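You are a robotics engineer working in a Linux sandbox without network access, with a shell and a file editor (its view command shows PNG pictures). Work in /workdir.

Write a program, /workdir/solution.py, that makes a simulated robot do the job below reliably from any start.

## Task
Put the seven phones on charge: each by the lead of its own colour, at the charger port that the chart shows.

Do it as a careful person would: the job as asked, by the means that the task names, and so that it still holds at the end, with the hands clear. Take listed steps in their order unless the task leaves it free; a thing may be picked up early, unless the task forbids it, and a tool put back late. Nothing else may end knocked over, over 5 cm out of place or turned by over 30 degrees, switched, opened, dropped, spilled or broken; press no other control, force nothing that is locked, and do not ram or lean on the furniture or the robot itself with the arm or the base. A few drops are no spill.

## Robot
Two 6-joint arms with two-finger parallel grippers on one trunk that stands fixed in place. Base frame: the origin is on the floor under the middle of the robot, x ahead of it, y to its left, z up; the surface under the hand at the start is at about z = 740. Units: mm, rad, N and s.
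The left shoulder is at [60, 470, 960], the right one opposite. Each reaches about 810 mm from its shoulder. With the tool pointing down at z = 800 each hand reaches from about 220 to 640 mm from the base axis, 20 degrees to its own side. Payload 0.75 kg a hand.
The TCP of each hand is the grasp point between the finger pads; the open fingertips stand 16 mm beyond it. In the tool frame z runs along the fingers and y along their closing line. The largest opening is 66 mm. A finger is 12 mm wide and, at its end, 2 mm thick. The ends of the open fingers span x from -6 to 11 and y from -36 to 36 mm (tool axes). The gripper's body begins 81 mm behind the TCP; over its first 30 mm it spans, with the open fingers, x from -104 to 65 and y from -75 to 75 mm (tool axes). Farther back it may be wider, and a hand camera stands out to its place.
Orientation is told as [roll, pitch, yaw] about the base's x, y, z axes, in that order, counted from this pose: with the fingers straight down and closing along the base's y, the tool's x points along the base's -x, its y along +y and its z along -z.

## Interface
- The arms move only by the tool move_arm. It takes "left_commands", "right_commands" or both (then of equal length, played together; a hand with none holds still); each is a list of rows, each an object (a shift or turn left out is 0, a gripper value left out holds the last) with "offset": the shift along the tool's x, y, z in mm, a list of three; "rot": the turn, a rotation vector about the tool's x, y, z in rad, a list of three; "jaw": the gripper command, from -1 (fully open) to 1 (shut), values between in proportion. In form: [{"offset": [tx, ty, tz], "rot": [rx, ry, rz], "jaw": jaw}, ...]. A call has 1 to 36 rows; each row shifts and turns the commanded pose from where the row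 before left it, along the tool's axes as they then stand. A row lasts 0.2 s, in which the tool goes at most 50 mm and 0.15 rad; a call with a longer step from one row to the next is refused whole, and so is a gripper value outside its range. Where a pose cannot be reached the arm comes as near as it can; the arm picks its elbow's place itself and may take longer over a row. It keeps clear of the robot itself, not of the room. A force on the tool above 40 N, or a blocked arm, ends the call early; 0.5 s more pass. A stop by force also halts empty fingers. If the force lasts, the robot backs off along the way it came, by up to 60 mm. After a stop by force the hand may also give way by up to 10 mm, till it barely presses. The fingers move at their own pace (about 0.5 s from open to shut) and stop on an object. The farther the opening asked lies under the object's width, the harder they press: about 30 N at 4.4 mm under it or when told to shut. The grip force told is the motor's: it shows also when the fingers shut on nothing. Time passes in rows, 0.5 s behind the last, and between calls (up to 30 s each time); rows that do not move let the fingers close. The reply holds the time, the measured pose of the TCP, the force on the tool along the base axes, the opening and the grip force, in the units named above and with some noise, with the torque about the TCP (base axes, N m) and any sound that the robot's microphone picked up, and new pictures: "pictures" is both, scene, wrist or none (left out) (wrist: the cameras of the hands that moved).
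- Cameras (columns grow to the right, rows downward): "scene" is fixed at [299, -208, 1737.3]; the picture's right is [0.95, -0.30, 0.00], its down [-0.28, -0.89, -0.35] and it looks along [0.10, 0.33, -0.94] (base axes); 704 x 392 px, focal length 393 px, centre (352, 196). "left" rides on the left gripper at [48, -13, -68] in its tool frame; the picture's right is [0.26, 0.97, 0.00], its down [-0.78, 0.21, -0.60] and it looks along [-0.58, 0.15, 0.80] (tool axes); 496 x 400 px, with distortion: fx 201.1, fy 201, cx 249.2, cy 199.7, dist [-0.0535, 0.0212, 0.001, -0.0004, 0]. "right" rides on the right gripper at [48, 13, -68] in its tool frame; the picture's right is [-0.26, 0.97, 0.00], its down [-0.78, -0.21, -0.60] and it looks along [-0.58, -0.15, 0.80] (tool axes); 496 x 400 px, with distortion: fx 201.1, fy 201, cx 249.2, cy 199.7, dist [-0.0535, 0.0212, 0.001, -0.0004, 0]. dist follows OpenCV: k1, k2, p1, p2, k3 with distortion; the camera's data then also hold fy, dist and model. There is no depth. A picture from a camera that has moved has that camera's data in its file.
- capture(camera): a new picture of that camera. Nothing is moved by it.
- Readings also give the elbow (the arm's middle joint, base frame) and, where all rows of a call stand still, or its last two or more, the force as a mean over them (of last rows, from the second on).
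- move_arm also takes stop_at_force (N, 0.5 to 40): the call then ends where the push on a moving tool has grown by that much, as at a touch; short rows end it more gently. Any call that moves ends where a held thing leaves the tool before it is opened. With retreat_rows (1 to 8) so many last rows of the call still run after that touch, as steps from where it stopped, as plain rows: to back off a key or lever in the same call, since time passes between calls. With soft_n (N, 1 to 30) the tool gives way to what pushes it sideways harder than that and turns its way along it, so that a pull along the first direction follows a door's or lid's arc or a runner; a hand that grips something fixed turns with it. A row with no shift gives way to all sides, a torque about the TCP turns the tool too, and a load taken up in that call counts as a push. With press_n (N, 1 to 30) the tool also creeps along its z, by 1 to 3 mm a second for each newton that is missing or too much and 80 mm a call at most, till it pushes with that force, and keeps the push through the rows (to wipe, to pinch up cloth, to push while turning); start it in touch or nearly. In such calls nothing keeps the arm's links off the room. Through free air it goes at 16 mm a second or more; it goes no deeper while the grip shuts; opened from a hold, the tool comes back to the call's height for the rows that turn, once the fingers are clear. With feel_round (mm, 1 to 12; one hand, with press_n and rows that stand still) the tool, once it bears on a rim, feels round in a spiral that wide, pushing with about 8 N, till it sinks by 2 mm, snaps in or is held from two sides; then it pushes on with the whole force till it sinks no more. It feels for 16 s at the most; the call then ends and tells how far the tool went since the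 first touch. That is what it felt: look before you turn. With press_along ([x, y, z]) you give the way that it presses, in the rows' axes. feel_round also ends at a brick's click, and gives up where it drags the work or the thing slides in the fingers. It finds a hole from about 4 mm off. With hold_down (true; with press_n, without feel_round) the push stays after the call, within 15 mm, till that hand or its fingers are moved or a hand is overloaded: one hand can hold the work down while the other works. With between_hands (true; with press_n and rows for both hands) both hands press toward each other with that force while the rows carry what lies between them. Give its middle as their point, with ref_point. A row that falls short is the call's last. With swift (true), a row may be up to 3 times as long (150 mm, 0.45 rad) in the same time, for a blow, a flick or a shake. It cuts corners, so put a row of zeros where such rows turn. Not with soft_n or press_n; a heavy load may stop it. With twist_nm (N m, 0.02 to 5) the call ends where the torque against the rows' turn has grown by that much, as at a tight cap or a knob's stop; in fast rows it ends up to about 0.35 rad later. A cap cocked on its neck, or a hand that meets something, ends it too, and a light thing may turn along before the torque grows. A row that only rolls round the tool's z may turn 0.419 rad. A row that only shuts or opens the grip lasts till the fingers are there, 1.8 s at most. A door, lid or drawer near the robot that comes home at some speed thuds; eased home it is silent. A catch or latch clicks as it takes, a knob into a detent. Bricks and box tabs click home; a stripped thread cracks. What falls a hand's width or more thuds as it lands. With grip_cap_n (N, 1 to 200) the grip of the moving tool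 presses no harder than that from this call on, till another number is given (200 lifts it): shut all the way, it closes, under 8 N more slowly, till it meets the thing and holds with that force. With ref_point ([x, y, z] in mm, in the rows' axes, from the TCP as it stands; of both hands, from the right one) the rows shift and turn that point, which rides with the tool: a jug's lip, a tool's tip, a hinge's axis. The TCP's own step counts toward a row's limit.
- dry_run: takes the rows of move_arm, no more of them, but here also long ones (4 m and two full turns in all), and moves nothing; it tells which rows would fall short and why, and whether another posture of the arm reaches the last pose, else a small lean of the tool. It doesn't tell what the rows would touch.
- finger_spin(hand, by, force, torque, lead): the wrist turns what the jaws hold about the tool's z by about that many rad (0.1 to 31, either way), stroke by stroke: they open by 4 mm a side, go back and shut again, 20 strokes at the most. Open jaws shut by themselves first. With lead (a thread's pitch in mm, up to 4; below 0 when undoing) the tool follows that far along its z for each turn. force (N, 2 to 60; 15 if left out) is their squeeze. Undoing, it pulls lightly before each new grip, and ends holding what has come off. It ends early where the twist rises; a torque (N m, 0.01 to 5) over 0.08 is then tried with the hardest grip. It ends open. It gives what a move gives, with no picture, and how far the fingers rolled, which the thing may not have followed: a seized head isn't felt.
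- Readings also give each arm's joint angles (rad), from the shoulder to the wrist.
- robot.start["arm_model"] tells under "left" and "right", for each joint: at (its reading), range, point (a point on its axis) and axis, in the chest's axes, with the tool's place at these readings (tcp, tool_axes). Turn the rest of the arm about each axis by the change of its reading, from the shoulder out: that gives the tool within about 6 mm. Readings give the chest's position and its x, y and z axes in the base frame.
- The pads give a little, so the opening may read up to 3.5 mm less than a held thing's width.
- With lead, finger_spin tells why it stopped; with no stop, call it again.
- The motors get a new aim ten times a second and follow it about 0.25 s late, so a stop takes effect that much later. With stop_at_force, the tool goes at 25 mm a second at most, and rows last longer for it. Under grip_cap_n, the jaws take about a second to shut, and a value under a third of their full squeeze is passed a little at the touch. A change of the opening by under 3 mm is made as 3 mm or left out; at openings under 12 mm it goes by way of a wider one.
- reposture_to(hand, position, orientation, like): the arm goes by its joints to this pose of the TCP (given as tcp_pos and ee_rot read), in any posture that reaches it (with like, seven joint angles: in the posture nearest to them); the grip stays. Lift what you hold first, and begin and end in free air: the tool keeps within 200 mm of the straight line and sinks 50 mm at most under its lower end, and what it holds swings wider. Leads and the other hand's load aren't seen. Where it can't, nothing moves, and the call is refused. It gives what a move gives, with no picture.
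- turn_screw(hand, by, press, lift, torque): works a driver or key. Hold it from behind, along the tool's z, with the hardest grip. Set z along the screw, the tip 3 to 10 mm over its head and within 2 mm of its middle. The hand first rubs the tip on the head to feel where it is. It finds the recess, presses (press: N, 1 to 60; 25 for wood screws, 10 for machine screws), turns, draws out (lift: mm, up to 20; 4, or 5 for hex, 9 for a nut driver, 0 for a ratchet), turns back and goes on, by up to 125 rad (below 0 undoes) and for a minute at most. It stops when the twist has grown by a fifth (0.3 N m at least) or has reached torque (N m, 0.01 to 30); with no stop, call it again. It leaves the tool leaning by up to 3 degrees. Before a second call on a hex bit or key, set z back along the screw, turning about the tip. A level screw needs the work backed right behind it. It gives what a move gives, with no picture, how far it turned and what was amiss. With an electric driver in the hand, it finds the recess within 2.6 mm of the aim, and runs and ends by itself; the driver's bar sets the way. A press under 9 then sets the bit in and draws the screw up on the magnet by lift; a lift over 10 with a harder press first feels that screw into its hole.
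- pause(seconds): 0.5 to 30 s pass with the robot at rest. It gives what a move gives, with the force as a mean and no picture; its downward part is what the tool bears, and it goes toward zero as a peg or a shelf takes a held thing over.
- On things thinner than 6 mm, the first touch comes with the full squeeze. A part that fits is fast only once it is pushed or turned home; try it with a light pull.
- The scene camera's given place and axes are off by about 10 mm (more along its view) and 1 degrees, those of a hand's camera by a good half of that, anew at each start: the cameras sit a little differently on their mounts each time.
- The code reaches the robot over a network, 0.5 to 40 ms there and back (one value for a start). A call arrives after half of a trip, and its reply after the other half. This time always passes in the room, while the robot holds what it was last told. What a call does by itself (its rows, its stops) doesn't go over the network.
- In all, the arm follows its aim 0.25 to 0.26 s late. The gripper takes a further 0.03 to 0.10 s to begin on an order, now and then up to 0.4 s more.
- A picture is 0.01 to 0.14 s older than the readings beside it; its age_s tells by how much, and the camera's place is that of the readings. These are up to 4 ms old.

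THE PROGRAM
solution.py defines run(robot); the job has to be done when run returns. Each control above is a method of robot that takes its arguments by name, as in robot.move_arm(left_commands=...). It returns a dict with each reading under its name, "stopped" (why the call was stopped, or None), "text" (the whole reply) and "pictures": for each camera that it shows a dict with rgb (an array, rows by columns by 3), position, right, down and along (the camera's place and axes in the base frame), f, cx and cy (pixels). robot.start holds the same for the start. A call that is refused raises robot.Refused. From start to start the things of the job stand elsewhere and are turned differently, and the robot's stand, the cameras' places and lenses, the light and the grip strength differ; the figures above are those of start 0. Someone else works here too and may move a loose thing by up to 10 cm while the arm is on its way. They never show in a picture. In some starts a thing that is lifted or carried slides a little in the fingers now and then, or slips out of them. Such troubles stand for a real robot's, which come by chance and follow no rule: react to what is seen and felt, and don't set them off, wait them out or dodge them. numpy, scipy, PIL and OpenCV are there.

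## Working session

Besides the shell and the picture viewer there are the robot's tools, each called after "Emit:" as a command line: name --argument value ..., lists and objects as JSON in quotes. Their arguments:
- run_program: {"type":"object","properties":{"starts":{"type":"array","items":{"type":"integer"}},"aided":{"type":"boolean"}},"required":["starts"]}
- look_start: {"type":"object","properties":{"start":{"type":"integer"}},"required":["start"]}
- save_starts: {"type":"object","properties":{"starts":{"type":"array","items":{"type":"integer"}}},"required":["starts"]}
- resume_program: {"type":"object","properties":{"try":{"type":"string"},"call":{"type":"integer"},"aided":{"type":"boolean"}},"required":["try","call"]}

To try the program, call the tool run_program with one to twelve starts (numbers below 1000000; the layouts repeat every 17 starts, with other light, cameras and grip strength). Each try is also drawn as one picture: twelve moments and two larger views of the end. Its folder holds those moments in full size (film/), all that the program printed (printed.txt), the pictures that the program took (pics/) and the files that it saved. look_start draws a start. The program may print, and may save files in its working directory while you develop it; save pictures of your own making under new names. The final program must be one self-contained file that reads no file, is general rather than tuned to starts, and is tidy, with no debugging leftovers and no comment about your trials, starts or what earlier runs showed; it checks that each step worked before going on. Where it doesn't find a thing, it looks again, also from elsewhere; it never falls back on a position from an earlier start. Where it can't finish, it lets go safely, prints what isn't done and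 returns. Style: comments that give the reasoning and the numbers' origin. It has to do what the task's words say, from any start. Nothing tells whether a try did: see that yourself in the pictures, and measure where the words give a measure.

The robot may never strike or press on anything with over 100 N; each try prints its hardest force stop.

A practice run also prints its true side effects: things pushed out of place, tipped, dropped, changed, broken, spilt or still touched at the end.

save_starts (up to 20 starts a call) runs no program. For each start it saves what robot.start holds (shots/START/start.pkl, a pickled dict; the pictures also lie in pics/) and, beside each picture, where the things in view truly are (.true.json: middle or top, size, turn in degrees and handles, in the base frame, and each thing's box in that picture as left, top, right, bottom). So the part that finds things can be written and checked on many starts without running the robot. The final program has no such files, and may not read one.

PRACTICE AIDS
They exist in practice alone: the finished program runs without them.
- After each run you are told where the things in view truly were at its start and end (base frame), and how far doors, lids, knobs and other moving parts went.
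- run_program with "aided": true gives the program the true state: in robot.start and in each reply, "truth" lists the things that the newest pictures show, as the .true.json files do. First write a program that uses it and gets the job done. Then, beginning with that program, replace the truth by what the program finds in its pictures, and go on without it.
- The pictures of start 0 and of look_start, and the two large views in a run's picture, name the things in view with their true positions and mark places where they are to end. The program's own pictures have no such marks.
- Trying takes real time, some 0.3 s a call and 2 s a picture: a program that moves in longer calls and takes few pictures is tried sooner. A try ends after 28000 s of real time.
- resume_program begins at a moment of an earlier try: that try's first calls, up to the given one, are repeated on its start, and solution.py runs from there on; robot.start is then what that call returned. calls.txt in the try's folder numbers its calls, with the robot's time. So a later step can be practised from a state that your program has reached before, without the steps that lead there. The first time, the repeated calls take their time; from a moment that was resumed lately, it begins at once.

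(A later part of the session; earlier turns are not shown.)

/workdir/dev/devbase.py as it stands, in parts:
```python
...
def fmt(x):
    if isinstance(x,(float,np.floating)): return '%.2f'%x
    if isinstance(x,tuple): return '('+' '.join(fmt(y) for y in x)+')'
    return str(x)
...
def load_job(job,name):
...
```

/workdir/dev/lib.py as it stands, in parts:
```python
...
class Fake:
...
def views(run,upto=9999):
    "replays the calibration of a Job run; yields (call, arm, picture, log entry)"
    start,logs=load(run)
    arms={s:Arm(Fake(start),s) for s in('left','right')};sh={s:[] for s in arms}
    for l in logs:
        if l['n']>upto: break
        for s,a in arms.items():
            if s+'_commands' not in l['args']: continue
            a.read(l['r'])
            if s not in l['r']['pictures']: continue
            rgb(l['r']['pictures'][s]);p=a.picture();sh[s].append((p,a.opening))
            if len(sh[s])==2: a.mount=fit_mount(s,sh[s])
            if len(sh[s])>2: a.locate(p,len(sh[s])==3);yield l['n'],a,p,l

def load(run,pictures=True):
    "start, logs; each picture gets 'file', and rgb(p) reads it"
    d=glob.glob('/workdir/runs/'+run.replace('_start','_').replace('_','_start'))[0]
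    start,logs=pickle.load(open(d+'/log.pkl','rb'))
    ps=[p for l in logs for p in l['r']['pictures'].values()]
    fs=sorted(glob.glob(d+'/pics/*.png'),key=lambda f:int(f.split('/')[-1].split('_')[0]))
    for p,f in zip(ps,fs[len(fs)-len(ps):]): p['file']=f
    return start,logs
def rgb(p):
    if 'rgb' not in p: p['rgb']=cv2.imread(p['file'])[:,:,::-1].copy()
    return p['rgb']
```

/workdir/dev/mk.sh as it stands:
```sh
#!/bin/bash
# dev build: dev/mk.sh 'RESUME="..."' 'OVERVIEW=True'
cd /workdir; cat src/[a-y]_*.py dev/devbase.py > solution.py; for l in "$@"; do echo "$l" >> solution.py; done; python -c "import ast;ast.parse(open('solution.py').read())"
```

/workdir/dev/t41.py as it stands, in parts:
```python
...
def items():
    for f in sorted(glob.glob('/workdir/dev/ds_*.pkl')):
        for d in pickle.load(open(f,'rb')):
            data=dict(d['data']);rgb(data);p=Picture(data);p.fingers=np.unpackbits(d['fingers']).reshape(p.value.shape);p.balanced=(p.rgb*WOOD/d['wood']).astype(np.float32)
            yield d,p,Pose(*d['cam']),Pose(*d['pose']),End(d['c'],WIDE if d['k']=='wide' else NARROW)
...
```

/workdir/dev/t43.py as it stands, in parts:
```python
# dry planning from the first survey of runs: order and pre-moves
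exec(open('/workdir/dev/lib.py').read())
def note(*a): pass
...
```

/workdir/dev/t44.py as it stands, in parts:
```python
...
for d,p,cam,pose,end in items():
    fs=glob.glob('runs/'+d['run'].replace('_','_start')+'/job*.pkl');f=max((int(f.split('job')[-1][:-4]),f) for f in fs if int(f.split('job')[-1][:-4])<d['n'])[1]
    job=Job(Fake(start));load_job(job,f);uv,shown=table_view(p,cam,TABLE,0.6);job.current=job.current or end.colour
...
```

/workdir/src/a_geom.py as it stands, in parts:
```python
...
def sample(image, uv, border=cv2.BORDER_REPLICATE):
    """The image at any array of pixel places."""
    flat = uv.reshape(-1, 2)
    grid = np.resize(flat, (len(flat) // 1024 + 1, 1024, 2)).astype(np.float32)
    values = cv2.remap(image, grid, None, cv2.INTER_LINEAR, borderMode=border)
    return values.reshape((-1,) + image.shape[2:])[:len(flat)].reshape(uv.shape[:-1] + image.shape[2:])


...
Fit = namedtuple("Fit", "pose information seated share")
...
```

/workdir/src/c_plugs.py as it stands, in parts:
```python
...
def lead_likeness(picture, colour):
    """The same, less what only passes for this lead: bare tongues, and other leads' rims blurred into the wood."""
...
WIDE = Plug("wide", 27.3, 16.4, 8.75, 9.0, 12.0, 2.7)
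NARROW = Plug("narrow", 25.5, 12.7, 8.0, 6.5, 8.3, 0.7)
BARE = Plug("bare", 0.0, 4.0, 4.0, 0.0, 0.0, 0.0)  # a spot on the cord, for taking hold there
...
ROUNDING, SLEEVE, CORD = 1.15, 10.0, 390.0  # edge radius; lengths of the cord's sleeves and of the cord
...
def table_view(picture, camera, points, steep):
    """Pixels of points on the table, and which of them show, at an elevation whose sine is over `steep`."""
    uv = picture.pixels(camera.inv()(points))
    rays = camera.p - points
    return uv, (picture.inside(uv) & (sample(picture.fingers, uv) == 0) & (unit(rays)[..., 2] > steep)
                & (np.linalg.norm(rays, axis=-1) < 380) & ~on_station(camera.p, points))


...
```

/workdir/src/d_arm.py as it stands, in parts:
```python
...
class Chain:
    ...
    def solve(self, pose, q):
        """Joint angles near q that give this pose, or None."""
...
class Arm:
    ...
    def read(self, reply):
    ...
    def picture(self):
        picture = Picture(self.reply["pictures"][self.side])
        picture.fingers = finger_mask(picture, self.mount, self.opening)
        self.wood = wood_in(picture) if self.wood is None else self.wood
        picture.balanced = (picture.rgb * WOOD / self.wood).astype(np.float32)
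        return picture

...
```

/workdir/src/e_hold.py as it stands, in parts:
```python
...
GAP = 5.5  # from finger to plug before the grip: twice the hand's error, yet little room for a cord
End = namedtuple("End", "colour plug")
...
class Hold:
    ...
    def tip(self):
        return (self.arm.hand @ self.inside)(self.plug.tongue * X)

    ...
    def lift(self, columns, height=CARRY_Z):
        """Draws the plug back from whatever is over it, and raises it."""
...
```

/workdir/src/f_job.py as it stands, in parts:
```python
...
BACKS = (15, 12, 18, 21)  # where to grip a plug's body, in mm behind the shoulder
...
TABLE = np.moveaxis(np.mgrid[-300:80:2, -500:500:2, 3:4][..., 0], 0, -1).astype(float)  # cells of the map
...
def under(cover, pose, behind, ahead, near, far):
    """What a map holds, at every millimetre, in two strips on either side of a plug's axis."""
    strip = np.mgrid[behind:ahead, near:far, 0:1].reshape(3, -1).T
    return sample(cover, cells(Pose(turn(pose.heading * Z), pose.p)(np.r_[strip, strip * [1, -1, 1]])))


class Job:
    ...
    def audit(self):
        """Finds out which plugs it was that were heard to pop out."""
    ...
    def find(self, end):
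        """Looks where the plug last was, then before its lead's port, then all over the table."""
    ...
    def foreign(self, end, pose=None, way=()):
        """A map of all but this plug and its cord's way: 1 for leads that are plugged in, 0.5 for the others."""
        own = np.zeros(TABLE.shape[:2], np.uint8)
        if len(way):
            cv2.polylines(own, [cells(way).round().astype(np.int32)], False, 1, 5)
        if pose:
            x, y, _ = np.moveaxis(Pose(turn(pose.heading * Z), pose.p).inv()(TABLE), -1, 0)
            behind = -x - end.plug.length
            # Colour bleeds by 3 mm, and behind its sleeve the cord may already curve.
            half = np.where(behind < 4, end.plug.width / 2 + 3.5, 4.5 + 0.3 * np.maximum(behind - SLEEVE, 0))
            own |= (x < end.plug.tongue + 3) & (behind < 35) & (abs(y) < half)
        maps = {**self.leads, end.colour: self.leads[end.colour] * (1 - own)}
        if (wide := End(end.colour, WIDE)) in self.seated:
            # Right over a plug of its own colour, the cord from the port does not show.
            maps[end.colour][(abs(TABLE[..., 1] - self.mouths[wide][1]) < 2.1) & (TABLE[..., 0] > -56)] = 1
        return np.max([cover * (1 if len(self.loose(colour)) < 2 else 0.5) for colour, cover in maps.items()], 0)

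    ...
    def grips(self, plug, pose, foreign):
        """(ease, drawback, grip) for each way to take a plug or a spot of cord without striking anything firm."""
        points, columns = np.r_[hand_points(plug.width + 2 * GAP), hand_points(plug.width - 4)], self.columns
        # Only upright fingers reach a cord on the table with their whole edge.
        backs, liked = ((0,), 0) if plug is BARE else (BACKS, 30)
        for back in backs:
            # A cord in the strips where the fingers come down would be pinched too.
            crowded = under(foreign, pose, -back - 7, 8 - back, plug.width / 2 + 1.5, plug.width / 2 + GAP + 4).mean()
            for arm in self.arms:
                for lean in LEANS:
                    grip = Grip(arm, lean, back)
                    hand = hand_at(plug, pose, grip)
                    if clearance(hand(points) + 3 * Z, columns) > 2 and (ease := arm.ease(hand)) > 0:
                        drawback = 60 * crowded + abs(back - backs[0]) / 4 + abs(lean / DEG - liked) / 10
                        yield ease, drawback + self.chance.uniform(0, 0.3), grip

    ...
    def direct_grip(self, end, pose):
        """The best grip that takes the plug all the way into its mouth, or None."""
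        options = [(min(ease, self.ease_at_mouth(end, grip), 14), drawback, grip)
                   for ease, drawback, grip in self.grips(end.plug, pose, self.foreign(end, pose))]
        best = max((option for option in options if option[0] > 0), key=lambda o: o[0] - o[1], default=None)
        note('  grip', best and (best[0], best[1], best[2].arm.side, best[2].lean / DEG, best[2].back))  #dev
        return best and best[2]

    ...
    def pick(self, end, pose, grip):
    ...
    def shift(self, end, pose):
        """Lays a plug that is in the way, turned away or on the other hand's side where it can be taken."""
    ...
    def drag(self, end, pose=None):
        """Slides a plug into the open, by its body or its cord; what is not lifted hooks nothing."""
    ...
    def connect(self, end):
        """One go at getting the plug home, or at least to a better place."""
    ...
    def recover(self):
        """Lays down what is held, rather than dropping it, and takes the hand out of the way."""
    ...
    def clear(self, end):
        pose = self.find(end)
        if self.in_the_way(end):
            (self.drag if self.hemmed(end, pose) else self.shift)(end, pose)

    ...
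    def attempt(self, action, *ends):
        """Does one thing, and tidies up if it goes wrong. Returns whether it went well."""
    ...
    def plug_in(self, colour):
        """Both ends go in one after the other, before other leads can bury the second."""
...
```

View /workdir/v/a.png

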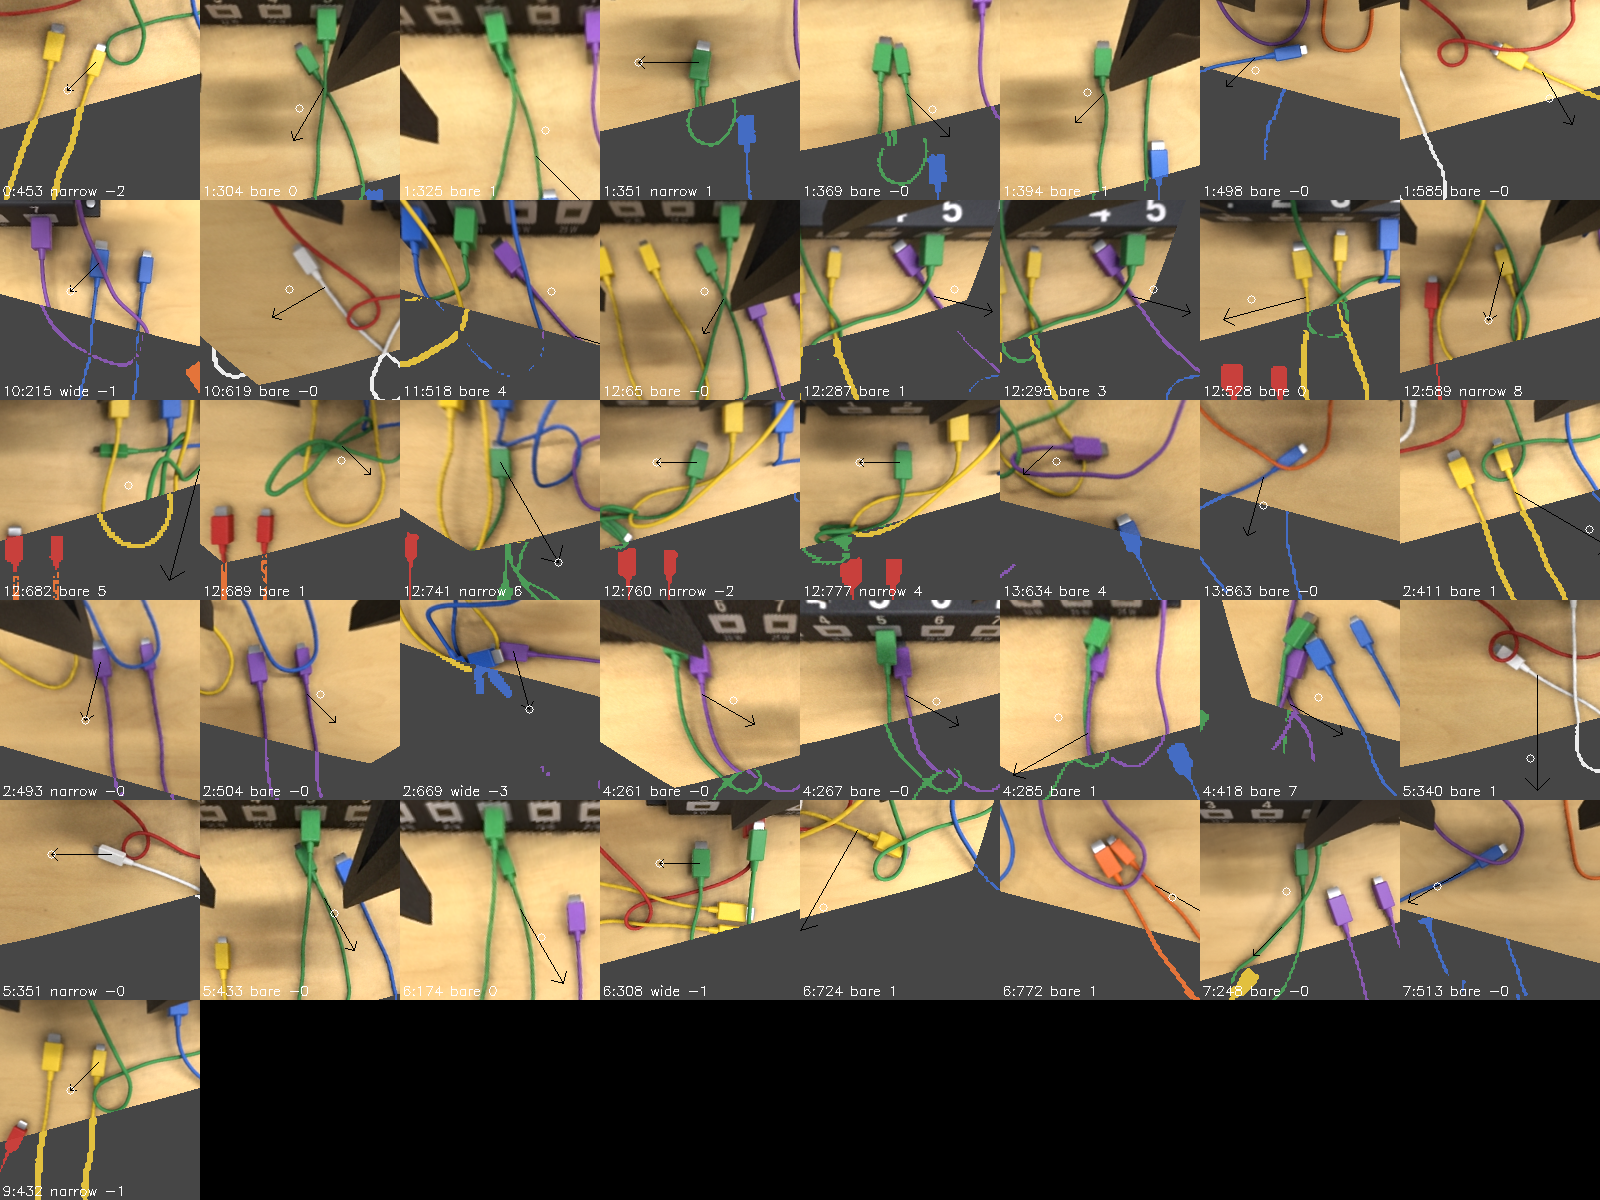

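```bash
cd /workdir; python - <<'E'
p='src/f_job.py';s=open(p).read()
def rep(a,b):
    global s
    assert a in s,a
    s=s.replace(a,b,1)
rep("own |= (x < end.plug.tongue + 3) & (behind < 35) & (abs(y) < half)","own |= (x < end.plug.tongue + 3) & (behind < (SLEEVE + 2 if len(way) else 35)) & (abs(y) < half)")
rep('''        backs, liked = ((0,), 0) if plug is BARE else (BACKS, 30)
''','''        backs, liked, span = ((0,), 0, 18) if plug is BARE else (BACKS, 30, 7)
''')
rep('''            crowded = under(foreign, pose, -back - 7, 8 - back, plug.width / 2 + 1.5, plug.width / 2 + GAP + 4).mean()
''','''            crowded = under(foreign, pose, -back - span, span - back, plug.width / 2 + 2, plug.width / 2 + GAP + 4).mean()
''')
rep("drawback = 60 * crowded +","drawback = 9 * span * crowded +")
open(p,'w').write(s)
E
cat > dev/fake.py <<'E'
# smoke test: runs the handling code against an ideal arm with canned pictures
exec(open('/workdir/dev/lib.py').read())
os.makedirs('/tmp/smoke',exist_ok=True)
run,call=sys.argv[1].split(':');start,logs=load(run);d=glob.glob('/workdir/runs/'+run.replace('_','_start'))[0]
js=sorted((int(f.split('job')[-1][:-4]),f) for f in glob.glob(d+'/job*.pkl'));n,f=[j for j in js if j[0]>=int(call)][0]
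job=Job(Fake(start));load_job(job,f);l=logs[n];side=list(l['r']['pictures'])[0];arm=job.arms[side=='right'];arm.q=None;arm.read(l['r']);rgb(l['r']['pictures'][side]);p=arm.picture()
os.chdir('/tmp/smoke');cam=arm.camera
def note(*a):
    if a[0].strip() not in('find','gap','feel','down','seen','push','sitting','aim'): print(*[fmt(x) for x in a])
uv, shown = table_view(p, cam, TABLE, steep=0.6)
for colour, cover in job.leads.items(): cover[shown] = sample(lead_likeness(p, colour), uv[shown]) > 0
class A: camera=cam;reply={}
job.overlook=lambda *a:(A,p)
e=End(sys.argv[2],WIDE if sys.argv[3]=='wide' else NARROW)
for a in job.arms:
    def play(rows,look,a=a,**o):
        a.told=a.command;q=a.chain.solve(a.command,a.q);a.q=a.q if q is None else q
        for r in rows:
            if 'jaw' in r: a.opening=max(33*(1-r['jaw']),e.plug.width-.6)
        if job.hold and np.isfinite(job.hold.snaps) and job.hold.tip[0]>job.mouths[e][0]+5 and not job.hold.home: a.snaps+=1
    a.play=play;a.picture=lambda:p;a.locate=lambda *a,**k:None
pose=job.find(e);job.current=e.colour
real=fit_plug
def fit_plug(picture,camera,colour,plug,guess,*a,**k): return real(picture,camera,colour,plug,guess,*a,**k) if camera is cam else Fit(guess,0,[],1)
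def shows(*a): return True
def snap(*a): pass
for name,f in dict(drag=lambda:job.drag(e,pose),lost=lambda:job.drag(e),shift=lambda:job.shift(e,pose),clear=lambda:job.clear(e),c1=lambda:job.connect(e),c2=lambda:job.connect(e),review=job.review,
      rec=lambda:(job.pick(e,pose,job.direct_grip(e,pose)),job.hold.lift(job.columns),job.recover()),aud=lambda:(setattr(arm,'pops',1),job.audit()),plug=lambda:job.plug_in(e.colour)).items():
    t=time.time();print('---',name);job.seen[e]=pose;job.attempt(f);print('%.1f s'%(time.time()-t),len(job.seated))
E
python dev/fake.py 021_9:430 yellow narrow 2>&1 | cut -c1-170
```

```text
Traceback (most recent call last):
  File "/workdir/dev/fake.py", line 6, in <module>
    job=Job(Fake(start));load_job(job,f);l=logs[n];side=list(l['r']['pictures'])[0];arm=job.arms[side=='right'];arm.q=None;arm.read(l['r']);rgb(l['r']['pictures'][side]);
                                                        ~~~~~~~~~~~~~~~~~~~~~~~~^^^
IndexError: list index out of range
```

```bash
cd /workdir; sed -i "s/l=logs\[n\];/l=next(l for l in logs[n:] if l['r']['pictures']);/" dev/fake.py; python dev/fake.py 021_9:420 yellow narrow 2>&1 | cut -c1-170
```

```text
Traceback (most recent call last):
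  File "/workdir/dev/fake.py", line 22, in <module>
    pose=job.find(e);job.current=e.colour
  File "<string>", line 1398, in find
Trouble: the plug is not to be seen
```

```bash
cd /workdir; grep "=====" runs/021_start9/notes.txt | sed -n 14,22p; python dev/fake.py 021_7:245 green narrow 2>&1 | cut -c1-170
```

```text
#383 ===== blue narrow 63.78
#420 ===== survey 67.93
#430 ===== yellow narrow 74.88
#468 ===== yellow wide 78.59
#505 ===== survey 81.72
#514 ===== red wide 87.40
#553 ===== red narrow 90.35
#595 ===== survey 92.91
#604 ===== white wide 98.28
--- drag
  drag 0.26 bare [-112.19   -6.5     2.  ] -42.57 [-140.47   21.78    2.  ] [-68.11 -18.07   3.58] left 0.00 0
  shut 12.10 0.00 [-0.06 -0.06  0.71 -0.01  0.05 -0.05]
1.8 s 5
--- lost
  drag 26.13 bare [-60.59 -34.21   2.  ] 14.04 [-103.09   39.4     2.  ] [-64.5   -6.55   2.  ] left 0.00 0
  shut 12.10 0.00 [-0.01 -0.04  0.72 -0.02 -0.   -0.08]
1.0 s 5
--- shift
  place [-50.  10.   4.] 0.53 0.00 0.00 48.14
  place [-50.  10.   4.] 0.53 0.00 0.00 48.14
  shift left 30.00 18
  shut 12.10 0.00 [-0.05 -0.1   0.68 -0.01  0.07 -0.06]
  lay flat 78.00 0.00
0.2 s 5
--- clear
0.1 s 5
--- c1
  hemmed 122 0
  drag 0.28 bare [-112.17   -7.11    2.  ] -44.63 [-140.46   21.17    2.  ] [-67.91 -18.34   3.62] left 0.00 0
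  shut 12.10 0.00 [-0.03 -0.03  0.72 -0.    0.04 -0.07]
1.9 s 5
--- c2
  hemmed 122 0
  drag 0.23 bare [-112.17   -7.11    2.  ] -44.63 [-140.46   21.17    2.  ] [-67.91 -18.34   3.62] left 0.00 0
  shut 12.10 0.00 [-0.04 -0.03  0.7  -0.02  0.05 -0.07]
1.7 s 5
--- review
0.5 s 5
--- rec
  grip (14 26.41 left 30.00 18)
  shut 12.10 0.00 [-0.11 -0.17  0.62 -0.    0.06 -0.08]
  place [-50.   0.   4.] 0.47 0.00 0.00 32.97
  lay flat 78.00 0.00
0.2 s 5
--- aud
UNSEAT red wide
0.5 s 4
--- plug
===== room yellow narrow
===== green narrow 9.19
  grip (14 26.24 left 30.00 18)
  shut 12.10 0.00 [-0.13 -0.08  0.64 -0.03  0.06 -0.09]
  measure 1 0 [0. 0. 0. 0. 0. 0.] 12.10
  locate None
  measure 1 0 [0. 0. 0. 0. 0. 0.] 12.10
  locate None
  relaxed [5.33 0.14 0.06] [-11.3   8.4   0.7] True
0.4 s 5
```

```bash
cd /workdir; dev/mk.sh CAP=1100; cp -r src old/src_024; df -h . | tail -1
```

```text
/dev/vda        252G  5.7G   76G   7% /
```

Emit:
run_program --starts '[1,2,3,4,5,6,8,12,13,14,15,16]' --aided true

```text
start 1: the program ran to its end; ended at 1298 s after 743 calls; force stops 2, the hardest at 40 N; side effects: none; picture: runs/024_start1/film.png
truly, at the start (base frame, mm): red lead middle [412.0, 334.0, 744.0]; wide red plug middle [520.0, 365.0, 744.0], turned -104.0 degrees; narrow red plug middle [506.0, 321.0, 744.0], turned -105.0 degrees; white lead middle [333.0, 344.0, 742.0]; wide white plug middle [427.0, 403.0, 744.0], turned -70.0 degrees; narrow white plug middle [440.0, 359.0, 744.0], turned -70.0 degrees; green lead middle [287.0, 57.0, 742.0]; wide green plug middle [388.0, 100.0, 744.0], turned -80.0 degrees; narrow green plug middle [395.0, 54.0, 744.0], turned -80.0 degrees; yellow lead middle [304.0, 218.0, 742.0]; wide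 yellow plug middle [412.0, 239.0, 744.0], turned -91.0 degrees; narrow yellow plug middle [409.0, 193.0, 744.0], turned -91.0 degrees; blue lead middle [276.0, -42.0, 742.0]; wide blue plug middle [379.0, -81.0, 744.0], turned -123.0 degrees; narrow blue plug middle [352.0, -118.0, 744.0], turned -123.0 degrees; purple lead middle [371.0, 59.0, 746.0]
truly, at the end (base frame, mm): red lead middle [451.0, 275.0, 762.0]; wide red plug middle [500.0, 183.0, 760.0], turned -94.0 degrees; narrow red plug middle [550.0, 342.0, 795.0], turned -90.0 degrees; white lead middle [441.0, 281.0, 764.0]; wide white plug middle [500.0, 228.0, 760.0], turned -91.0 degrees; narrow white plug middle [550.0, 258.0, 796.0], turned -90.0 degrees; green lead middle [448.0, 128.0, 759.0]; wide green plug middle [500.0, 44.0, 760.0], turned -91.0 degrees; narrow green plug middle [550.0, 174.0, 796.0], turned -90.0 degrees; yellow lead middle [430.0, 84.0, 762.0]; wide yellow plug middle [500.0, 136.0, 760.0], turned -90.0 degrees; narrow yellow plug middle [550.0, 90.0, 795.0], turned -88.0 degrees; blue lead middle [428.0, 29.0, 759.0]; wide blue plug middle [500.0, 90.0, 760.0], turned -90.0 degrees; narrow blue plug middle [550.0, 6.0, 795.0], turned -91.0 degrees; purple lead middle [432.0, -94.0, 763.0]
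The narrow purple plug: the plug cannot be made out between the fingers.
All seven phones are on charge.

start 2: the program ran to its end; ended at 1244 s after 668 calls; force stops 0; side effects: none; picture: runs/024_start2/film.png
truly, at the start (base frame, mm): red lead middle [339.0, 298.0, 742.0]; wide red plug middle [449.0, 303.0, 744.0], turned -99.0 degrees; narrow red plug middle [440.0, 258.0, 744.0], turned -99.0 degrees; white lead middle [412.0, 377.0, 742.0]; wide white plug middle [485.0, 460.0, 744.0], turned -54.0 degrees; green lead middle [379.0, 160.0, 743.0]; wide green plug middle [488.0, 154.0, 744.0], turned -104.0 degrees; yellow lead middle [286.0, 169.0, 743.0]; wide yellow plug middle [395.0, 200.0, 744.0], turned -85.0 degrees; narrow yellow plug middle [390.0, 154.0, 744.0], turned -85.0 degrees; blue lead middle [305.0, -131.0, 742.0]; wide blue plug middle [401.0, -78.0, 744.0], turned -74.0 degrees; narrow blue plug middle [412.0, -123.0, 744.0], turned -74.0 degrees; purple lead middle [295.0, -28.0, 742.0]; wide purple plug middle [397.0, 12.0, 744.0], turned -81.0 degrees; narrow purple plug middle [402.0, -34.0, 744.0], turned -81.0 degrees
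truly, at the end (base frame, mm): red lead middle [449.0, 275.0, 762.0]; wide red plug middle [500.0, 182.0, 760.0], turned -90.0 degrees; narrow red plug middle [550.0, 341.0, 796.0], turned -89.0 degrees; white lead middle [442.0, 281.0, 764.0]; wide white plug middle [500.0, 228.0, 760.0], turned -90.0 degrees; narrow white plug middle [550.0, 258.0, 796.0], turned -90.0 degrees; green lead middle [451.0, 128.0, 759.0]; wide green plug middle [500.0, 44.0, 760.0], turned -91.0 degrees; narrow green plug middle [550.0, 174.0, 795.0], turned -91.0 degrees; yellow lead middle [430.0, 83.0, 762.0]; wide yellow plug middle [500.0, 136.0, 760.0], turned -90.0 degrees; narrow yellow plug middle [550.0, 90.0, 795.0], turned -89.0 degrees; blue lead middle [434.0, 20.0, 757.0]; wide blue plug middle [500.0, 90.0, 760.0], turned -90.0 degrees; narrow blue plug middle [550.0, 7.0, 795.0], turned -94.0 degrees; purple lead middle [426.0, -69.0, 766.0]
The narrow green plug: the fingers are 6.8 mm apart, which is not the plug's width.
All seven phones are on charge.

start 3: the program ran to its end; ended at 1198 s after 651 calls; force stops 0; side effects: none; picture: runs/024_start3/film.png
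truly, at the start (base frame, mm): red lead middle [431.0, 340.0, 742.0]; wide red plug middle [521.0, 403.0, 744.0], turned -67.0 degrees; narrow red plug middle [537.0, 359.0, 744.0], turned -67.0 degrees; white lead middle [415.0, 501.0, 742.0]; wide white plug middle [525.0, 498.0, 744.0], turned -104.0 degrees; narrow white plug middle [512.0, 454.0, 744.0], turned -104.0 degrees; green lead middle [332.0, 153.0, 742.0]; wide green plug middle [435.0, 172.0, 744.0], turned -94.0 degrees; narrow green plug middle [442.0, 132.0, 744.0], turned -95.0 degrees; yellow lead middle [374.0, 223.0, 742.0]; wide yellow plug middle [471.0, 279.0, 744.0], turned -67.0 degrees; narrow yellow plug middle [479.0, 236.0, 744.0], turned -73.0 degrees; blue lead middle [409.0, -72.0, 742.0]; wide blue plug middle [511.0, -113.0, 744.0], turned -124.0 degrees; narrow blue plug middle [484.0, -150.0, 744.0], turned -124.0 degrees; purple lead middle [381.0, 38.0, 742.0]
truly, at the end (base frame, mm): red lead middle [448.0, 325.0, 762.0]; wide red plug middle [500.0, 232.0, 760.0], turned -91.0 degrees; narrow red plug middle [550.0, 392.0, 796.0], turned -89.0 degrees; white lead middle [439.0, 329.0, 763.0]; wide white plug middle [500.0, 278.0, 760.0], turned -90.0 degrees; narrow white plug middle [549.0, 308.0, 795.0], turned -90.0 degrees; green lead middle [446.0, 178.0, 759.0]; wide green plug middle [500.0, 94.0, 760.0], turned -92.0 degrees; narrow green plug middle [550.0, 224.0, 795.0], turned -88.0 degrees; yellow lead middle [435.0, 147.0, 758.0]; wide yellow plug middle [500.0, 186.0, 760.0], turned -90.0 degrees; narrow yellow plug middle [550.0, 140.0, 796.0], turned -90.0 degrees; blue lead middle [433.0, 74.0, 757.0]; wide blue plug middle [500.0, 140.0, 760.0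], turned -89.0 degrees; narrow blue plug middle [550.0, 56.0, 796.0], turned -91.0 degrees; purple lead middle [430.0, -40.0, 761.0]
All seven phones are on charge.

start 4: the program ran to its end; ended at 1916 s after 1044 calls; force stops 1, the hardest at 40 N; side effects: none; picture: runs/024_start4/film.png
truly, at the start (base frame, mm): red lead middle [314.0, 288.0, 744.0]; wide red plug middle [409.0, 346.0, 745.0], turned -72.0 degrees; narrow red plug middle [423.0, 297.0, 744.0], turned -71.0 degrees; white lead middle [276.0, 388.0, 742.0]; wide white plug middle [347.0, 472.0, 744.0], turned -53.0 degrees; narrow white plug middle [374.0, 434.0, 744.0], turned -53.0 degrees; green lead middle [391.0, 71.0, 743.0]; wide green plug middle [470.0, 147.0, 744.0], turned -59.0 degrees; narrow green plug middle [492.0, 107.0, 744.0], turned -60.0 degrees; yellow lead middle [369.0, 282.0, 742.0]; wide yellow plug middle [471.0, 241.0, 744.0], turned -123.0 degrees; narrow yellow plug middle [444.0, 203.0, 744.0], turned -124.0 degrees; blue lead middle [285.0, -118.0, 742.0]; wide blue plug middle [370.0, -48.0, 744.0], turned -62.0 degrees; narrow blue plug middle [389.0, -89.0, 744.0], turned -62.0 degrees; purple lead middle [362.0, 37.0, 743.0]
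truly, at the end (base frame, mm): red lead middle [447.0, 326.0, 761.0]; wide red plug middle [500.0, 233.0, 760.0], turned -93.0 degrees; narrow red plug middle [550.0, 392.0, 795.0], turned -89.0 degrees; white lead middle [441.0, 331.0, 763.0]; wide white plug middle [500.0, 278.0, 760.0], turned -91.0 degrees; narrow white plug middle [550.0, 308.0, 795.0], turned -91.0 degrees; green lead middle [447.0, 160.0, 754.0]; wide green plug middle [500.0, 94.0, 760.0], turned -92.0 degrees; narrow green plug middle [549.0, 221.0, 795.0], turned -75.0 degrees; yellow lead middle [441.0, 128.0, 779.0]; wide yellow plug middle [500.0, 186.0, 760.0], turned -89.0 degrees; narrow yellow plug middle [550.0, 140.0, 795.0], turned -90.0 degrees; blue lead middle [430.0, 80.0, 758.0]; wide blue plug middle [500.0, 140.0, 760.0], turned -90.0 degrees; narrow blue plug middle [550.0, 56.0, 795.0], turned -91.0 degrees; purple lead middle [428.0, 1.0, 761.0]
The narrow purple plug: the fingers shut on something else than the plug alone.
The wide purple plug: the fingers are 18.1 mm apart, which is not the plug's width.
The narrow purple plug: the plug is not to be seen.
All seven phones are on charge.

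start 5: the program crashed; ended at 1543 s after 860 calls; force stops 2, the hardest at 40 N; side effects: none; picture: runs/024_start5/film.png
truly, at the start (base frame, mm): red lead middle [407.0, 319.0, 744.0]; wide red plug middle [498.0, 376.0, 744.0], turned -103.0 degrees; narrow red plug middle [486.0, 332.0, 744.0], turned -103.0 degrees; white lead middle [320.0, 286.0, 742.0]; wide white plug middle [417.0, 340.0, 744.0], turned -73.0 degrees; narrow white plug middle [428.0, 295.0, 744.0], turned -73.0 degrees; green lead middle [277.0, 87.0, 742.0]; wide green plug middle [387.0, 96.0, 744.0], turned -97.0 degrees; narrow green plug middle [378.0, 51.0, 744.0], turned -97.0 degrees; yellow lead middle [279.0, 150.0, 742.0]; wide yellow plug middle [386.0, 176.0, 744.0], turned -88.0 degrees; narrow yellow plug middle [385.0, 130.0, 744.0], turned -88.0 degrees; blue lead middle [376.0, -104.0, 742.0]; wide blue plug middle [481.0, -72.0, 744.0], turned -85.0 degrees; narrow blue plug middle [483.0, -118.0, 744.0], turned -85.0 degrees; purple lead middle [407.0, 50.0, 742.0]
truly, at the end (base frame, mm): red lead middle [456.0, 271.0, 764.0]; wide red plug middle [500.0, 182.0, 760.0], turned -91.0 degrees; narrow red plug middle [550.0, 342.0, 796.0], turned -90.0 degrees; white lead middle [396.0, 213.0, 750.0]; wide white plug middle [500.0, 227.0, 760.0], turned -88.0 degrees; narrow white plug middle [489.0, 257.0, 746.0], turned -64.0 degrees; green lead middle [441.0, 128.0, 761.0]; wide green plug middle [499.0, 45.0, 760.0], turned -93.0 degrees; narrow green plug middle [550.0, 174.0, 795.0], turned -88.0 degrees; yellow lead middle [431.0, 83.0, 759.0]; wide yellow plug middle [500.0, 136.0, 760.0], turned -91.0 degrees; narrow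 yellow plug middle [549.0, 89.0, 795.0], turned -86.0 degrees; blue lead middle [405.0, 112.0, 761.0]; wide blue plug middle [329.0, 222.0, 746.0], turned -83.0 degrees; narrow blue plug middle [549.0, 8.0, 795.0], turned -99.0 degrees; purple lead middle [469.0, -123.0, 759.0]
The wide blue plug: the fingers are 17.2 mm apart, which is not the plug's width.
The wide blue plug: the fingers are 17.2 mm apart, which is not the plug's width.
Traceback (most recent call last):
  File "solution.py", line 1857, in run
    job.work()
    ~~~~~~~~^^
  File "solution.py", line 1846, in work
    self.plug_in(colour)
    ~~~~~~~~~~~~^^^^^^^^
  File "solution.py", line 1823, in plug_in
    self.attempt(self.drag, end)
    ~~~~~~~~~~~~^^^^^^^^^^^^^^^^
  File "solution.py", line 1801, in attempt
    action(*ends)
    ~~~~~~^^^^^^^
  File "solution.py", line 1623, in drag
    options = sorted(self.drag_options(end, pose, self.follow_cord(end, pose)), key=lambda option: option[0])
  File "solution.py", line 1597, in drag_options
    lies = middle_of(end, pose) if pose else way[0]
                                             ~~~^^^
IndexError: index 0 is out of bounds for axis 0 with size 0

start 6: the program ran to its end; ended at 1313 s after 718 calls; force stops 0; side effects: none; picture: runs/024_start6/film.png
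truly, at the start (base frame, mm): red lead middle [377.0, 193.0, 743.0]; wide red plug middle [484.0, 220.0, 744.0], turned -88.0 degrees; narrow red plug middle [482.0, 174.0, 744.0], turned -88.0 degrees; white lead middle [364.0, 414.0, 742.0]; wide white plug middle [462.0, 466.0, 744.0], turned -74.0 degrees; narrow white plug middle [472.0, 421.0, 744.0], turned -74.0 degrees; green lead middle [326.0, 59.0, 742.0]; wide green plug middle [431.0, 93.0, 744.0], turned -84.0 degrees; narrow green plug middle [434.0, 47.0, 744.0], turned -84.0 degrees; yellow lead middle [302.0, 206.0, 743.0]; wide yellow plug middle [411.0, 198.0, 745.0], turned -107.0 degrees; narrow yellow plug middle [396.0, 151.0, 744.0], turned -112.0 degrees; blue lead middle [411.0, -187.0, 746.0]; wide blue plug middle [513.0, -150.0, 744.0], turned -82.0 degrees; narrow blue plug middle [517.0, -196.0, 744.0], turned -82.0 degrees; purple lead middle [320.0, -63.0, 742.0]
truly, at the end (base frame, mm): red lead middle [450.0, 278.0, 758.0]; wide red plug middle [500.0, 182.0, 760.0], turned -91.0 degrees; narrow red plug middle [550.0, 342.0, 795.0], turned -89.0 degrees; white lead middle [442.0, 281.0, 764.0]; wide white plug middle [500.0, 228.0, 760.0], turned -90.0 degrees; narrow white plug middle [550.0, 258.0, 796.0], turned -91.0 degrees; green lead middle [442.0, 129.0, 761.0]; wide green plug middle [500.0, 44.0, 760.0], turned -91.0 degrees; narrow green plug middle [549.0, 173.0, 795.0], turned -88.0 degrees; yellow lead middle [434.0, 84.0, 764.0]; wide yellow plug middle [500.0, 136.0, 760.0], turned -90.0 degrees; narrow yellow plug middle [550.0, 90.0, 795.0], turned -90.0 degrees; blue lead middle [431.0, 26.0, 756.0]; wide blue plug middle [500.0, 91.0, 760.0], turned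 -92.0 degrees; narrow blue plug middle [550.0, 6.0, 795.0], turned -92.0 degrees; purple lead middle [431.0, -96.0, 760.0]
The narrow yellow plug: the fingers shut on something else than the plug alone.
All seven phones are on charge.

start 8: the program ran to its end; ended at 1274 s after 706 calls; force stops 1, the hardest at 40 N; side effects: none; picture: runs/024_start8/film.png
truly, at the start (base frame, mm): red lead middle [250.0, 216.0, 742.0]; wide red plug middle [326.0, 295.0, 744.0], turned -56.0 degrees; narrow red plug middle [350.0, 256.0, 744.0], turned -56.0 degrees; white lead middle [345.0, 347.0, 742.0]; wide white plug middle [452.0, 372.0, 744.0], turned -89.0 degrees; narrow white plug middle [451.0, 326.0, 744.0], turned -89.0 degrees; green lead middle [278.0, 82.0, 742.0]; wide green plug middle [380.0, 123.0, 744.0], turned -80.0 degrees; narrow green plug middle [385.0, 78.0, 744.0], turned -80.0 degrees; yellow lead middle [357.0, 119.0, 743.0]; wide yellow plug middle [463.0, 148.0, 744.0], turned -88.0 degrees; narrow yellow plug middle [463.0, 102.0, 744.0], turned -88.0 degrees; blue lead middle [284.0, -134.0, 742.0]; wide blue plug middle [382.0, -85.0, 744.0], turned -76.0 degrees; narrow blue plug middle [391.0, -130.0, 744.0], turned -76.0 degrees; purple lead middle [288.0, -60.0, 742.0]
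truly, at the end (base frame, mm): red lead middle [448.0, 272.0, 768.0]; wide red plug middle [500.0, 182.0, 760.0], turned -91.0 degrees; narrow red plug middle [550.0, 341.0, 795.0], turned -88.0 degrees; white lead middle [437.0, 274.0, 763.0]; wide white plug middle [500.0, 228.0, 760.0], turned -89.0 degrees; narrow white plug middle [550.0, 258.0, 796.0], turned -90.0 degrees; green lead middle [455.0, 134.0, 758.0]; wide green plug middle [500.0, 45.0, 760.0], turned -94.0 degrees; narrow green plug middle [550.0, 174.0, 795.0], turned -89.0 degrees; yellow lead middle [435.0, 96.0, 756.0]; wide yellow plug middle [500.0, 136.0, 760.0], turned -90.0 degrees; narrow yellow plug middle [550.0, 90.0, 795.0], turned -91.0 degrees; blue lead middle [428.0, 28.0, 759.0]; wide blue plug middle [500.0, 90.0, 760.0], turned -89.0 degrees; narrow blue plug middle [550.0, 6.0, 795.0], turned -92.0 degrees; purple lead middle [432.0, -94.0, 761.0]
All seven phones are on charge.

start 12: the program ran to its end; ended at 1408 s after 802 calls; force stops 4, the hardest at 40 N; side effects: none; picture: runs/024_start12/film.png
truly, at the start (base frame, mm): red lead middle [252.0, 260.0, 742.0]; wide red plug middle [359.0, 284.0, 744.0], turned -90.0 degrees; narrow red plug middle [357.0, 238.0, 744.0], turned -90.0 degrees; white lead middle [333.0, 421.0, 742.0]; wide white plug middle [443.0, 435.0, 744.0], turned -95.0 degrees; narrow white plug middle [436.0, 390.0, 744.0], turned -95.0 degrees; green lead middle [275.0, 135.0, 742.0]; wide green plug middle [380.0, 170.0, 744.0], turned -84.0 degrees; narrow green plug middle [383.0, 124.0, 744.0], turned -84.0 degrees; yellow lead middle [371.0, 187.0, 743.0]; wide yellow plug middle [474.0, 221.0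, 744.0], turned -84.0 degrees; narrow yellow plug middle [477.0, 175.0, 744.0], turned -84.0 degrees; blue lead middle [298.0, -40.0, 743.0]; wide blue plug middle [408.0, -37.0, 745.0], turned -98.0 degrees; narrow blue plug middle [398.0, -80.0, 744.0], turned -101.0 degrees; purple lead middle [338.0, 11.0, 743.0]
truly, at the end (base frame, mm): red lead middle [443.0, 325.0, 768.0]; wide red plug middle [501.0, 232.0, 760.0], turned -90.0 degrees; narrow red plug middle [550.0, 392.0, 796.0], turned -90.0 degrees; white lead middle [443.0, 333.0, 763.0]; wide white plug middle [500.0, 278.0, 760.0], turned -91.0 degrees; narrow white plug middle [550.0, 308.0, 795.0], turned -90.0 degrees; green lead middle [440.0, 178.0, 766.0]; wide green plug middle [500.0, 94.0, 760.0], turned -90.0 degrees; narrow green plug middle [550.0, 224.0, 795.0], turned -91.0 degrees; yellow lead middle [432.0, 150.0, 755.0]; wide yellow plug middle [501.0, 186.0, 760.0], turned -90.0 degrees; narrow yellow plug middle [550.0, 141.0, 795.0], turned -93.0 degrees; blue lead middle [440.0, 71.0, 763.0]; wide blue plug middle [500.0, 140.0, 760.0], turned -89.0 degrees; narrow blue plug middle [549.0, 57.0, 797.0], turned -96.0 degrees; purple lead middle [442.0, 23.0, 759.0]
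All seven phones are on charge.

start 13: the program ran to its end; ended at 1569 s after 851 calls; force stops 1, the hardest at 40 N; side effects: none; picture: runs/024_start13/film.png
truly, at the start (base frame, mm): red lead middle [375.0, 221.0, 742.0]; wide red plug middle [468.0, 280.0, 744.0], turned -70.0 degrees; narrow red plug middle [482.0, 236.0, 744.0], turned -70.0 degrees; white lead middle [438.0, 304.0, 742.0]; wide white plug middle [530.0, 364.0, 744.0], turned -68.0 degrees; narrow white plug middle [545.0, 320.0, 744.0], turned -68.0 degrees; green lead middle [381.0, 18.0, 742.0]; wide green plug middle [481.0, 56.0, 744.0], turned -84.0 degrees; narrow green plug middle [492.0, 11.0, 744.0], turned -81.0 degrees; yellow lead middle [308.0, 117.0, 742.0]; wide yellow plug middle [391.0, 189.0, 744.0], turned -61.0 degrees; narrow yellow plug middle [412.0, 148.0, 744.0], turned -61.0 degrees; blue lead middle [287.0, -60.0, 742.0]; wide blue plug middle [394.0, -69.0, 744.0], turned -107.0 degrees; narrow blue plug middle [383.0, -113.0, 744.0], turned -109.0 degrees; purple lead middle [285.0, 23.0, 744.0]
truly, at the end (base frame, mm): red lead middle [446.0, 276.0, 767.0]; wide red plug middle [500.0, 183.0, 760.0], turned -93.0 degrees; narrow red plug middle [550.0, 342.0, 796.0], turned -89.0 degrees; white lead middle [449.0, 285.0, 762.0]; wide white plug middle [500.0, 228.0, 760.0], turned -89.0 degrees; narrow white plug middle [550.0, 258.0, 795.0], turned -92.0 degrees; green lead middle [442.0, 124.0, 757.0]; wide green plug middle [500.0, 44.0, 760.0], turned -92.0 degrees; narrow green plug middle [550.0, 174.0, 795.0], turned -90.0 degrees; yellow lead middle [430.0, 82.0, 763.0]; wide yellow plug middle [500.0,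 136.0, 759.0], turned -90.0 degrees; narrow yellow plug middle [550.0, 90.0, 795.0], turned -89.0 degrees; blue lead middle [428.0, 26.0, 760.0]; wide blue plug middle [500.0, 90.0, 760.0], turned -90.0 degrees; narrow blue plug middle [550.0, 6.0, 795.0], turned -92.0 degrees; purple lead middle [441.0, -110.0, 761.0]
The narrow white plug: the fingers are 13.5 mm apart, which is not the plug's width.
The narrow white plug: the fingers are 7.0 mm apart, which is not the plug's width.
All seven phones are on charge.

start 14: the program ran to its end; ended at 1176 s after 662 calls; force stops 3, the hardest at 40 N; side effects: none; picture: runs/024_start14/film.png
truly, at the start (base frame, mm): red lead middle [306.0, 299.0, 742.0]; wide red plug middle [415.0, 314.0, 744.0], turned -94.0 degrees; narrow red plug middle [409.0, 268.0, 744.0], turned -94.0 degrees; white lead middle [296.0, 456.0, 742.0]; wide white plug middle [406.0, 447.0, 744.0], turned -107.0 degrees; narrow white plug middle [390.0, 404.0, 744.0], turned -107.0 degrees; green lead middle [406.0, 144.0, 742.0]; wide green plug middle [484.0, 222.0, 744.0], turned -89.0 degrees; narrow green plug middle [483.0, 176.0, 744.0], turned -89.0 degrees; yellow lead middle [301.0, 222.0, 742.0]; wide yellow plug middle [406.0, 187.0, 744.0], turned -121.0 degrees; narrow yellow plug middle [380.0, 148.0, 744.0], turned -121.0 degrees; blue lead middle [257.0, -80.0, 742.0]; wide blue plug middle [366.0, -93.0, 744.0], turned -109.0 degrees; narrow blue plug middle [349.0, -136.0, 744.0], turned -109.0 degrees; purple lead middle [330.0, -53.0, 742.0]
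truly, at the end (base frame, mm): red lead middle [448.0, 275.0, 762.0]; wide red plug middle [500.0, 182.0, 760.0], turned -90.0 degrees; narrow red plug middle [550.0, 342.0, 795.0], turned -90.0 degrees; white lead middle [442.0, 281.0, 764.0]; wide white plug middle [500.0, 228.0, 760.0], turned -91.0 degrees; narrow white plug middle [550.0, 258.0, 795.0], turned -90.0 degrees; green lead middle [458.0, 120.0, 767.0]; wide green plug middle [500.0, 44.0, 760.0], turned -91.0 degrees; narrow green plug middle [550.0, 175.0, 796.0], turned -94.0 degrees; yellow lead middle [438.0, 73.0, 759.0]; wide yellow plug middle [500.0, 136.0, 760.0], turned -91.0 degrees; narrow yellow plug middle [550.0, 90.0, 795.0], turned -90.0 degrees; blue lead middle [429.0, 30.0, 758.0]; wide blue plug middle [500.0, 90.0, 760.0], turned -90.0 degrees; narrow blue plug middle [550.0, 6.0, 795.0], turned -92.0 degrees; purple lead middle [428.0, -59.0, 760.0]
All seven phones are on charge.

start 15: the program crashed; ended at 1382 s after 693 calls; force stops 0; side effects: ch yellow lead is still touched; picture: runs/024_start15/film.png
truly, at the start (base frame, mm): red lead middle [384.0, 207.0, 742.0]; wide red plug middle [481.0, 257.0, 744.0], turned -75.0 degrees; narrow red plug middle [491.0, 212.0, 744.0], turned -75.0 degrees; white lead middle [396.0, 467.0, 742.0]; wide white plug middle [502.0, 434.0, 744.0], turned -120.0 degrees; narrow white plug middle [477.0, 395.0, 744.0], turned -120.0 degrees; green lead middle [384.0, 98.0, 744.0]; wide green plug middle [487.0, 132.0, 744.0], turned -85.0 degrees; narrow green plug middle [492.0, 87.0, 744.0], turned -86.0 degrees; yellow lead middle [301.0, 98.0, 744.0]; wide yellow plug middle [405.0, 138.0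, 744.0], turned -83.0 degrees; narrow yellow plug middle [408.0, 91.0, 744.0], turned -79.0 degrees; blue lead middle [392.0, -180.0, 742.0]; wide blue plug middle [477.0, -134.0, 744.0], turned -54.0 degrees; narrow blue plug middle [503.0, -172.0, 744.0], turned -54.0 degrees; purple lead middle [364.0, 53.0, 743.0]
truly, at the end (base frame, mm): red lead middle [448.0, 275.0, 762.0]; wide red plug middle [500.0, 182.0, 760.0], turned -90.0 degrees; narrow red plug middle [550.0, 342.0, 796.0], turned -88.0 degrees; white lead middle [441.0, 281.0, 764.0]; wide white plug middle [500.0, 228.0, 760.0], turned -91.0 degrees; narrow white plug middle [550.0, 258.0, 795.0], turned -90.0 degrees; green lead middle [411.0, 71.0, 750.0]; wide green plug middle [395.0, 114.0, 749.0], turned 108.0 degrees; narrow green plug middle [392.0, 83.0, 745.0], turned 157.0 degrees; yellow lead middle [437.0, 96.0, 753.0]; wide yellow plug middle [499.0, 137.0, 759.0], turned -96.0 degrees; narrow yellow plug middle [493.0, 159.0, 746.0], turned -105.0 degrees; blue lead middle [305.0, -158.0, 742.0]; wide blue plug middle [359.0, -69.0, 744.0], turned -54.0 degrees; narrow blue plug middle [433.0, -157.0, 744.0], turned -64.0 degrees; purple lead middle [443.0, -10.0, 762.0]
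e.
The narrow yellow plug: stopped in row 12 (left hand): the force on the tool changed by as much as was asked; the commanded pose now lies on the row's line, as far along as the tool got.
Traceback (most recent call last):
  File "solution.py", line 1801, in attempt
    action(*ends)
    ~~~~~~^^^^^^^
  File "solution.py", line 1662, in connect
    return self.shift(end, pose)
           ~~~~~~~~~~^^^^^^^^^^^
  File "solution.py", line 1591, in shift
    self.drag(end, pose)
    ~~~~~~~~~^^^^^^^^^^^
  File "solution.py", line 1639, in drag
    arm.go(hand.shifted(5 * Z), pace=5, stop_at_force=25)
    ~~~~~~^^^^^^^^^^^^^^^^^^^^^^^^^^^^^^^^^^^^^^^^^^^^^^^
  File "solution.py", line 929, in go
    self.finish(self.rows_to(self.chain.forward(self.needs(hand))[0], pace), **more)
    ~~~~~~~~~~~^^^^^^^^^^^^^^^^^^^^^^^^^^^^^^^^^^^^^^^^^^^^^^^^^^^^^^^^^^^^^^^^^^^^^
  File "solution.py", line 919, in finish
    self.play(rows, look, **options)
    ~~~~~~~~~^^^^^^^^^^^^^^^^^^^^^^^
  File "solution.py", line 911, in play
    raise Trouble(stop)
<run_path>.Trouble: stopped in row 12 (left hand): the force on the tool changed by as much as was asked; the commanded pose now lies on the row's line, as far along as the tool got

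During handling of the above exception, another exception occurred:

Traceback (most recent call last):
  File "solution.py", line 1857, in run
    job.work()
    ~~~~~~~~^^
  File "solution.py", line 1846, in work
    self.plug_in(colour)
    ~~~~~~~~~~~~^^^^^^^^
  File "solution.py", line 1826, in plug_in
    mishaps += not self.attempt(self.connect, end)
                   ~~~~~~~~~~~~^^^^^^^^^^^^^^^^^^^
  File "solution.py", line 1806, in attempt
    self.recover()
    ~~~~~~~~~~~~^^
  File "solution.py", line 1677, in recover
    if place := self.free_place(hold.end, hold.grip, hold.tip):
                ~~~~~~~~~~~~~~~^^^^^^^^^^^^^^^^^^^^^^^^^^^^^^^
  File "solution.py", line 1499, in free_place
    if self.ease_at_mouth(end, other) > 0]
       ~~~~~~~~~~~~~~~~~~^^^^^^^^^^^^
  File "solution.py", line 1485, in ease_at_mouth
    mouth = Pose(p=self.mouths[end])
                   ~~~~~~~~~~~^^^^^
KeyError: End(colour='yellow', plug=Plug(name='bare', length=0.0, width=4.0, height=4.0, tongue=0.0, tip_width=0.0, tip_height=0.0))

start 16: the program ran to its end; ended at 1239 s after 684 calls; force stops 0; side effects: none; picture: runs/024_start16/film.png
truly, at the start (base frame, mm): red lead middle [271.0, 316.0, 742.0]; wide red plug middle [377.0, 289.0, 744.0], turned -116.0 degrees; narrow red plug middle [355.0, 249.0, 744.0], turned -116.0 degrees; white lead middle [343.0, 397.0, 742.0]; wide white plug middle [453.0, 386.0, 744.0], turned -108.0 degrees; narrow white plug middle [437.0, 343.0, 744.0], turned -108.0 degrees; green lead middle [375.0, 106.0, 742.0]; wide green plug middle [483.0, 126.0, 744.0], turned -91.0 degrees; narrow green plug middle [479.0, 80.0, 744.0], turned -91.0 degrees; yellow lead middle [253.0, 164.0, 742.0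]; wide yellow plug middle [357.0, 198.0, 744.0], turned -84.0 degrees; narrow yellow plug middle [360.0, 152.0, 744.0], turned -84.0 degrees; blue lead middle [346.0, -158.0, 742.0]; wide blue plug middle [435.0, -94.0, 744.0], turned -66.0 degrees; narrow blue plug middle [451.0, -137.0, 744.0], turned -66.0 degrees; purple lead middle [298.0, -48.0, 742.0]
truly, at the end (base frame, mm): red lead middle [448.0, 294.0, 758.0]; wide red plug middle [500.0, 183.0, 760.0], turned -94.0 degrees; narrow red plug middle [547.0, 342.0, 790.0], turned -90.0 degrees; white lead middle [439.0, 280.0, 771.0]; wide white plug middle [500.0, 228.0, 760.0], turned -91.0 degrees; narrow white plug middle [550.0, 258.0, 795.0], turned -90.0 degrees; green lead middle [443.0, 129.0, 760.0]; wide green plug middle [500.0, 44.0, 760.0], turned -92.0 degrees; narrow green plug middle [550.0, 174.0, 795.0], turned -89.0 degrees; yellow lead middle [429.0, 84.0, 764.0]; wide yellow plug middle [500.0, 136.0, 760.0], turned -90.0 degrees; narrow yellow plug middle [550.0, 90.0, 795.0], turned -88.0 degrees; blue lead middle [429.0, 25.0, 757.0]; wide blue plug middle [500.0, 90.0, 760.0], turned -90.0 degrees; narrow blue plug middle [550.0, 6.0, 794.0], turned -91.0 degrees; purple lead middle [431.0, -94.0, 764.0]
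All seven phones are on charge.
```

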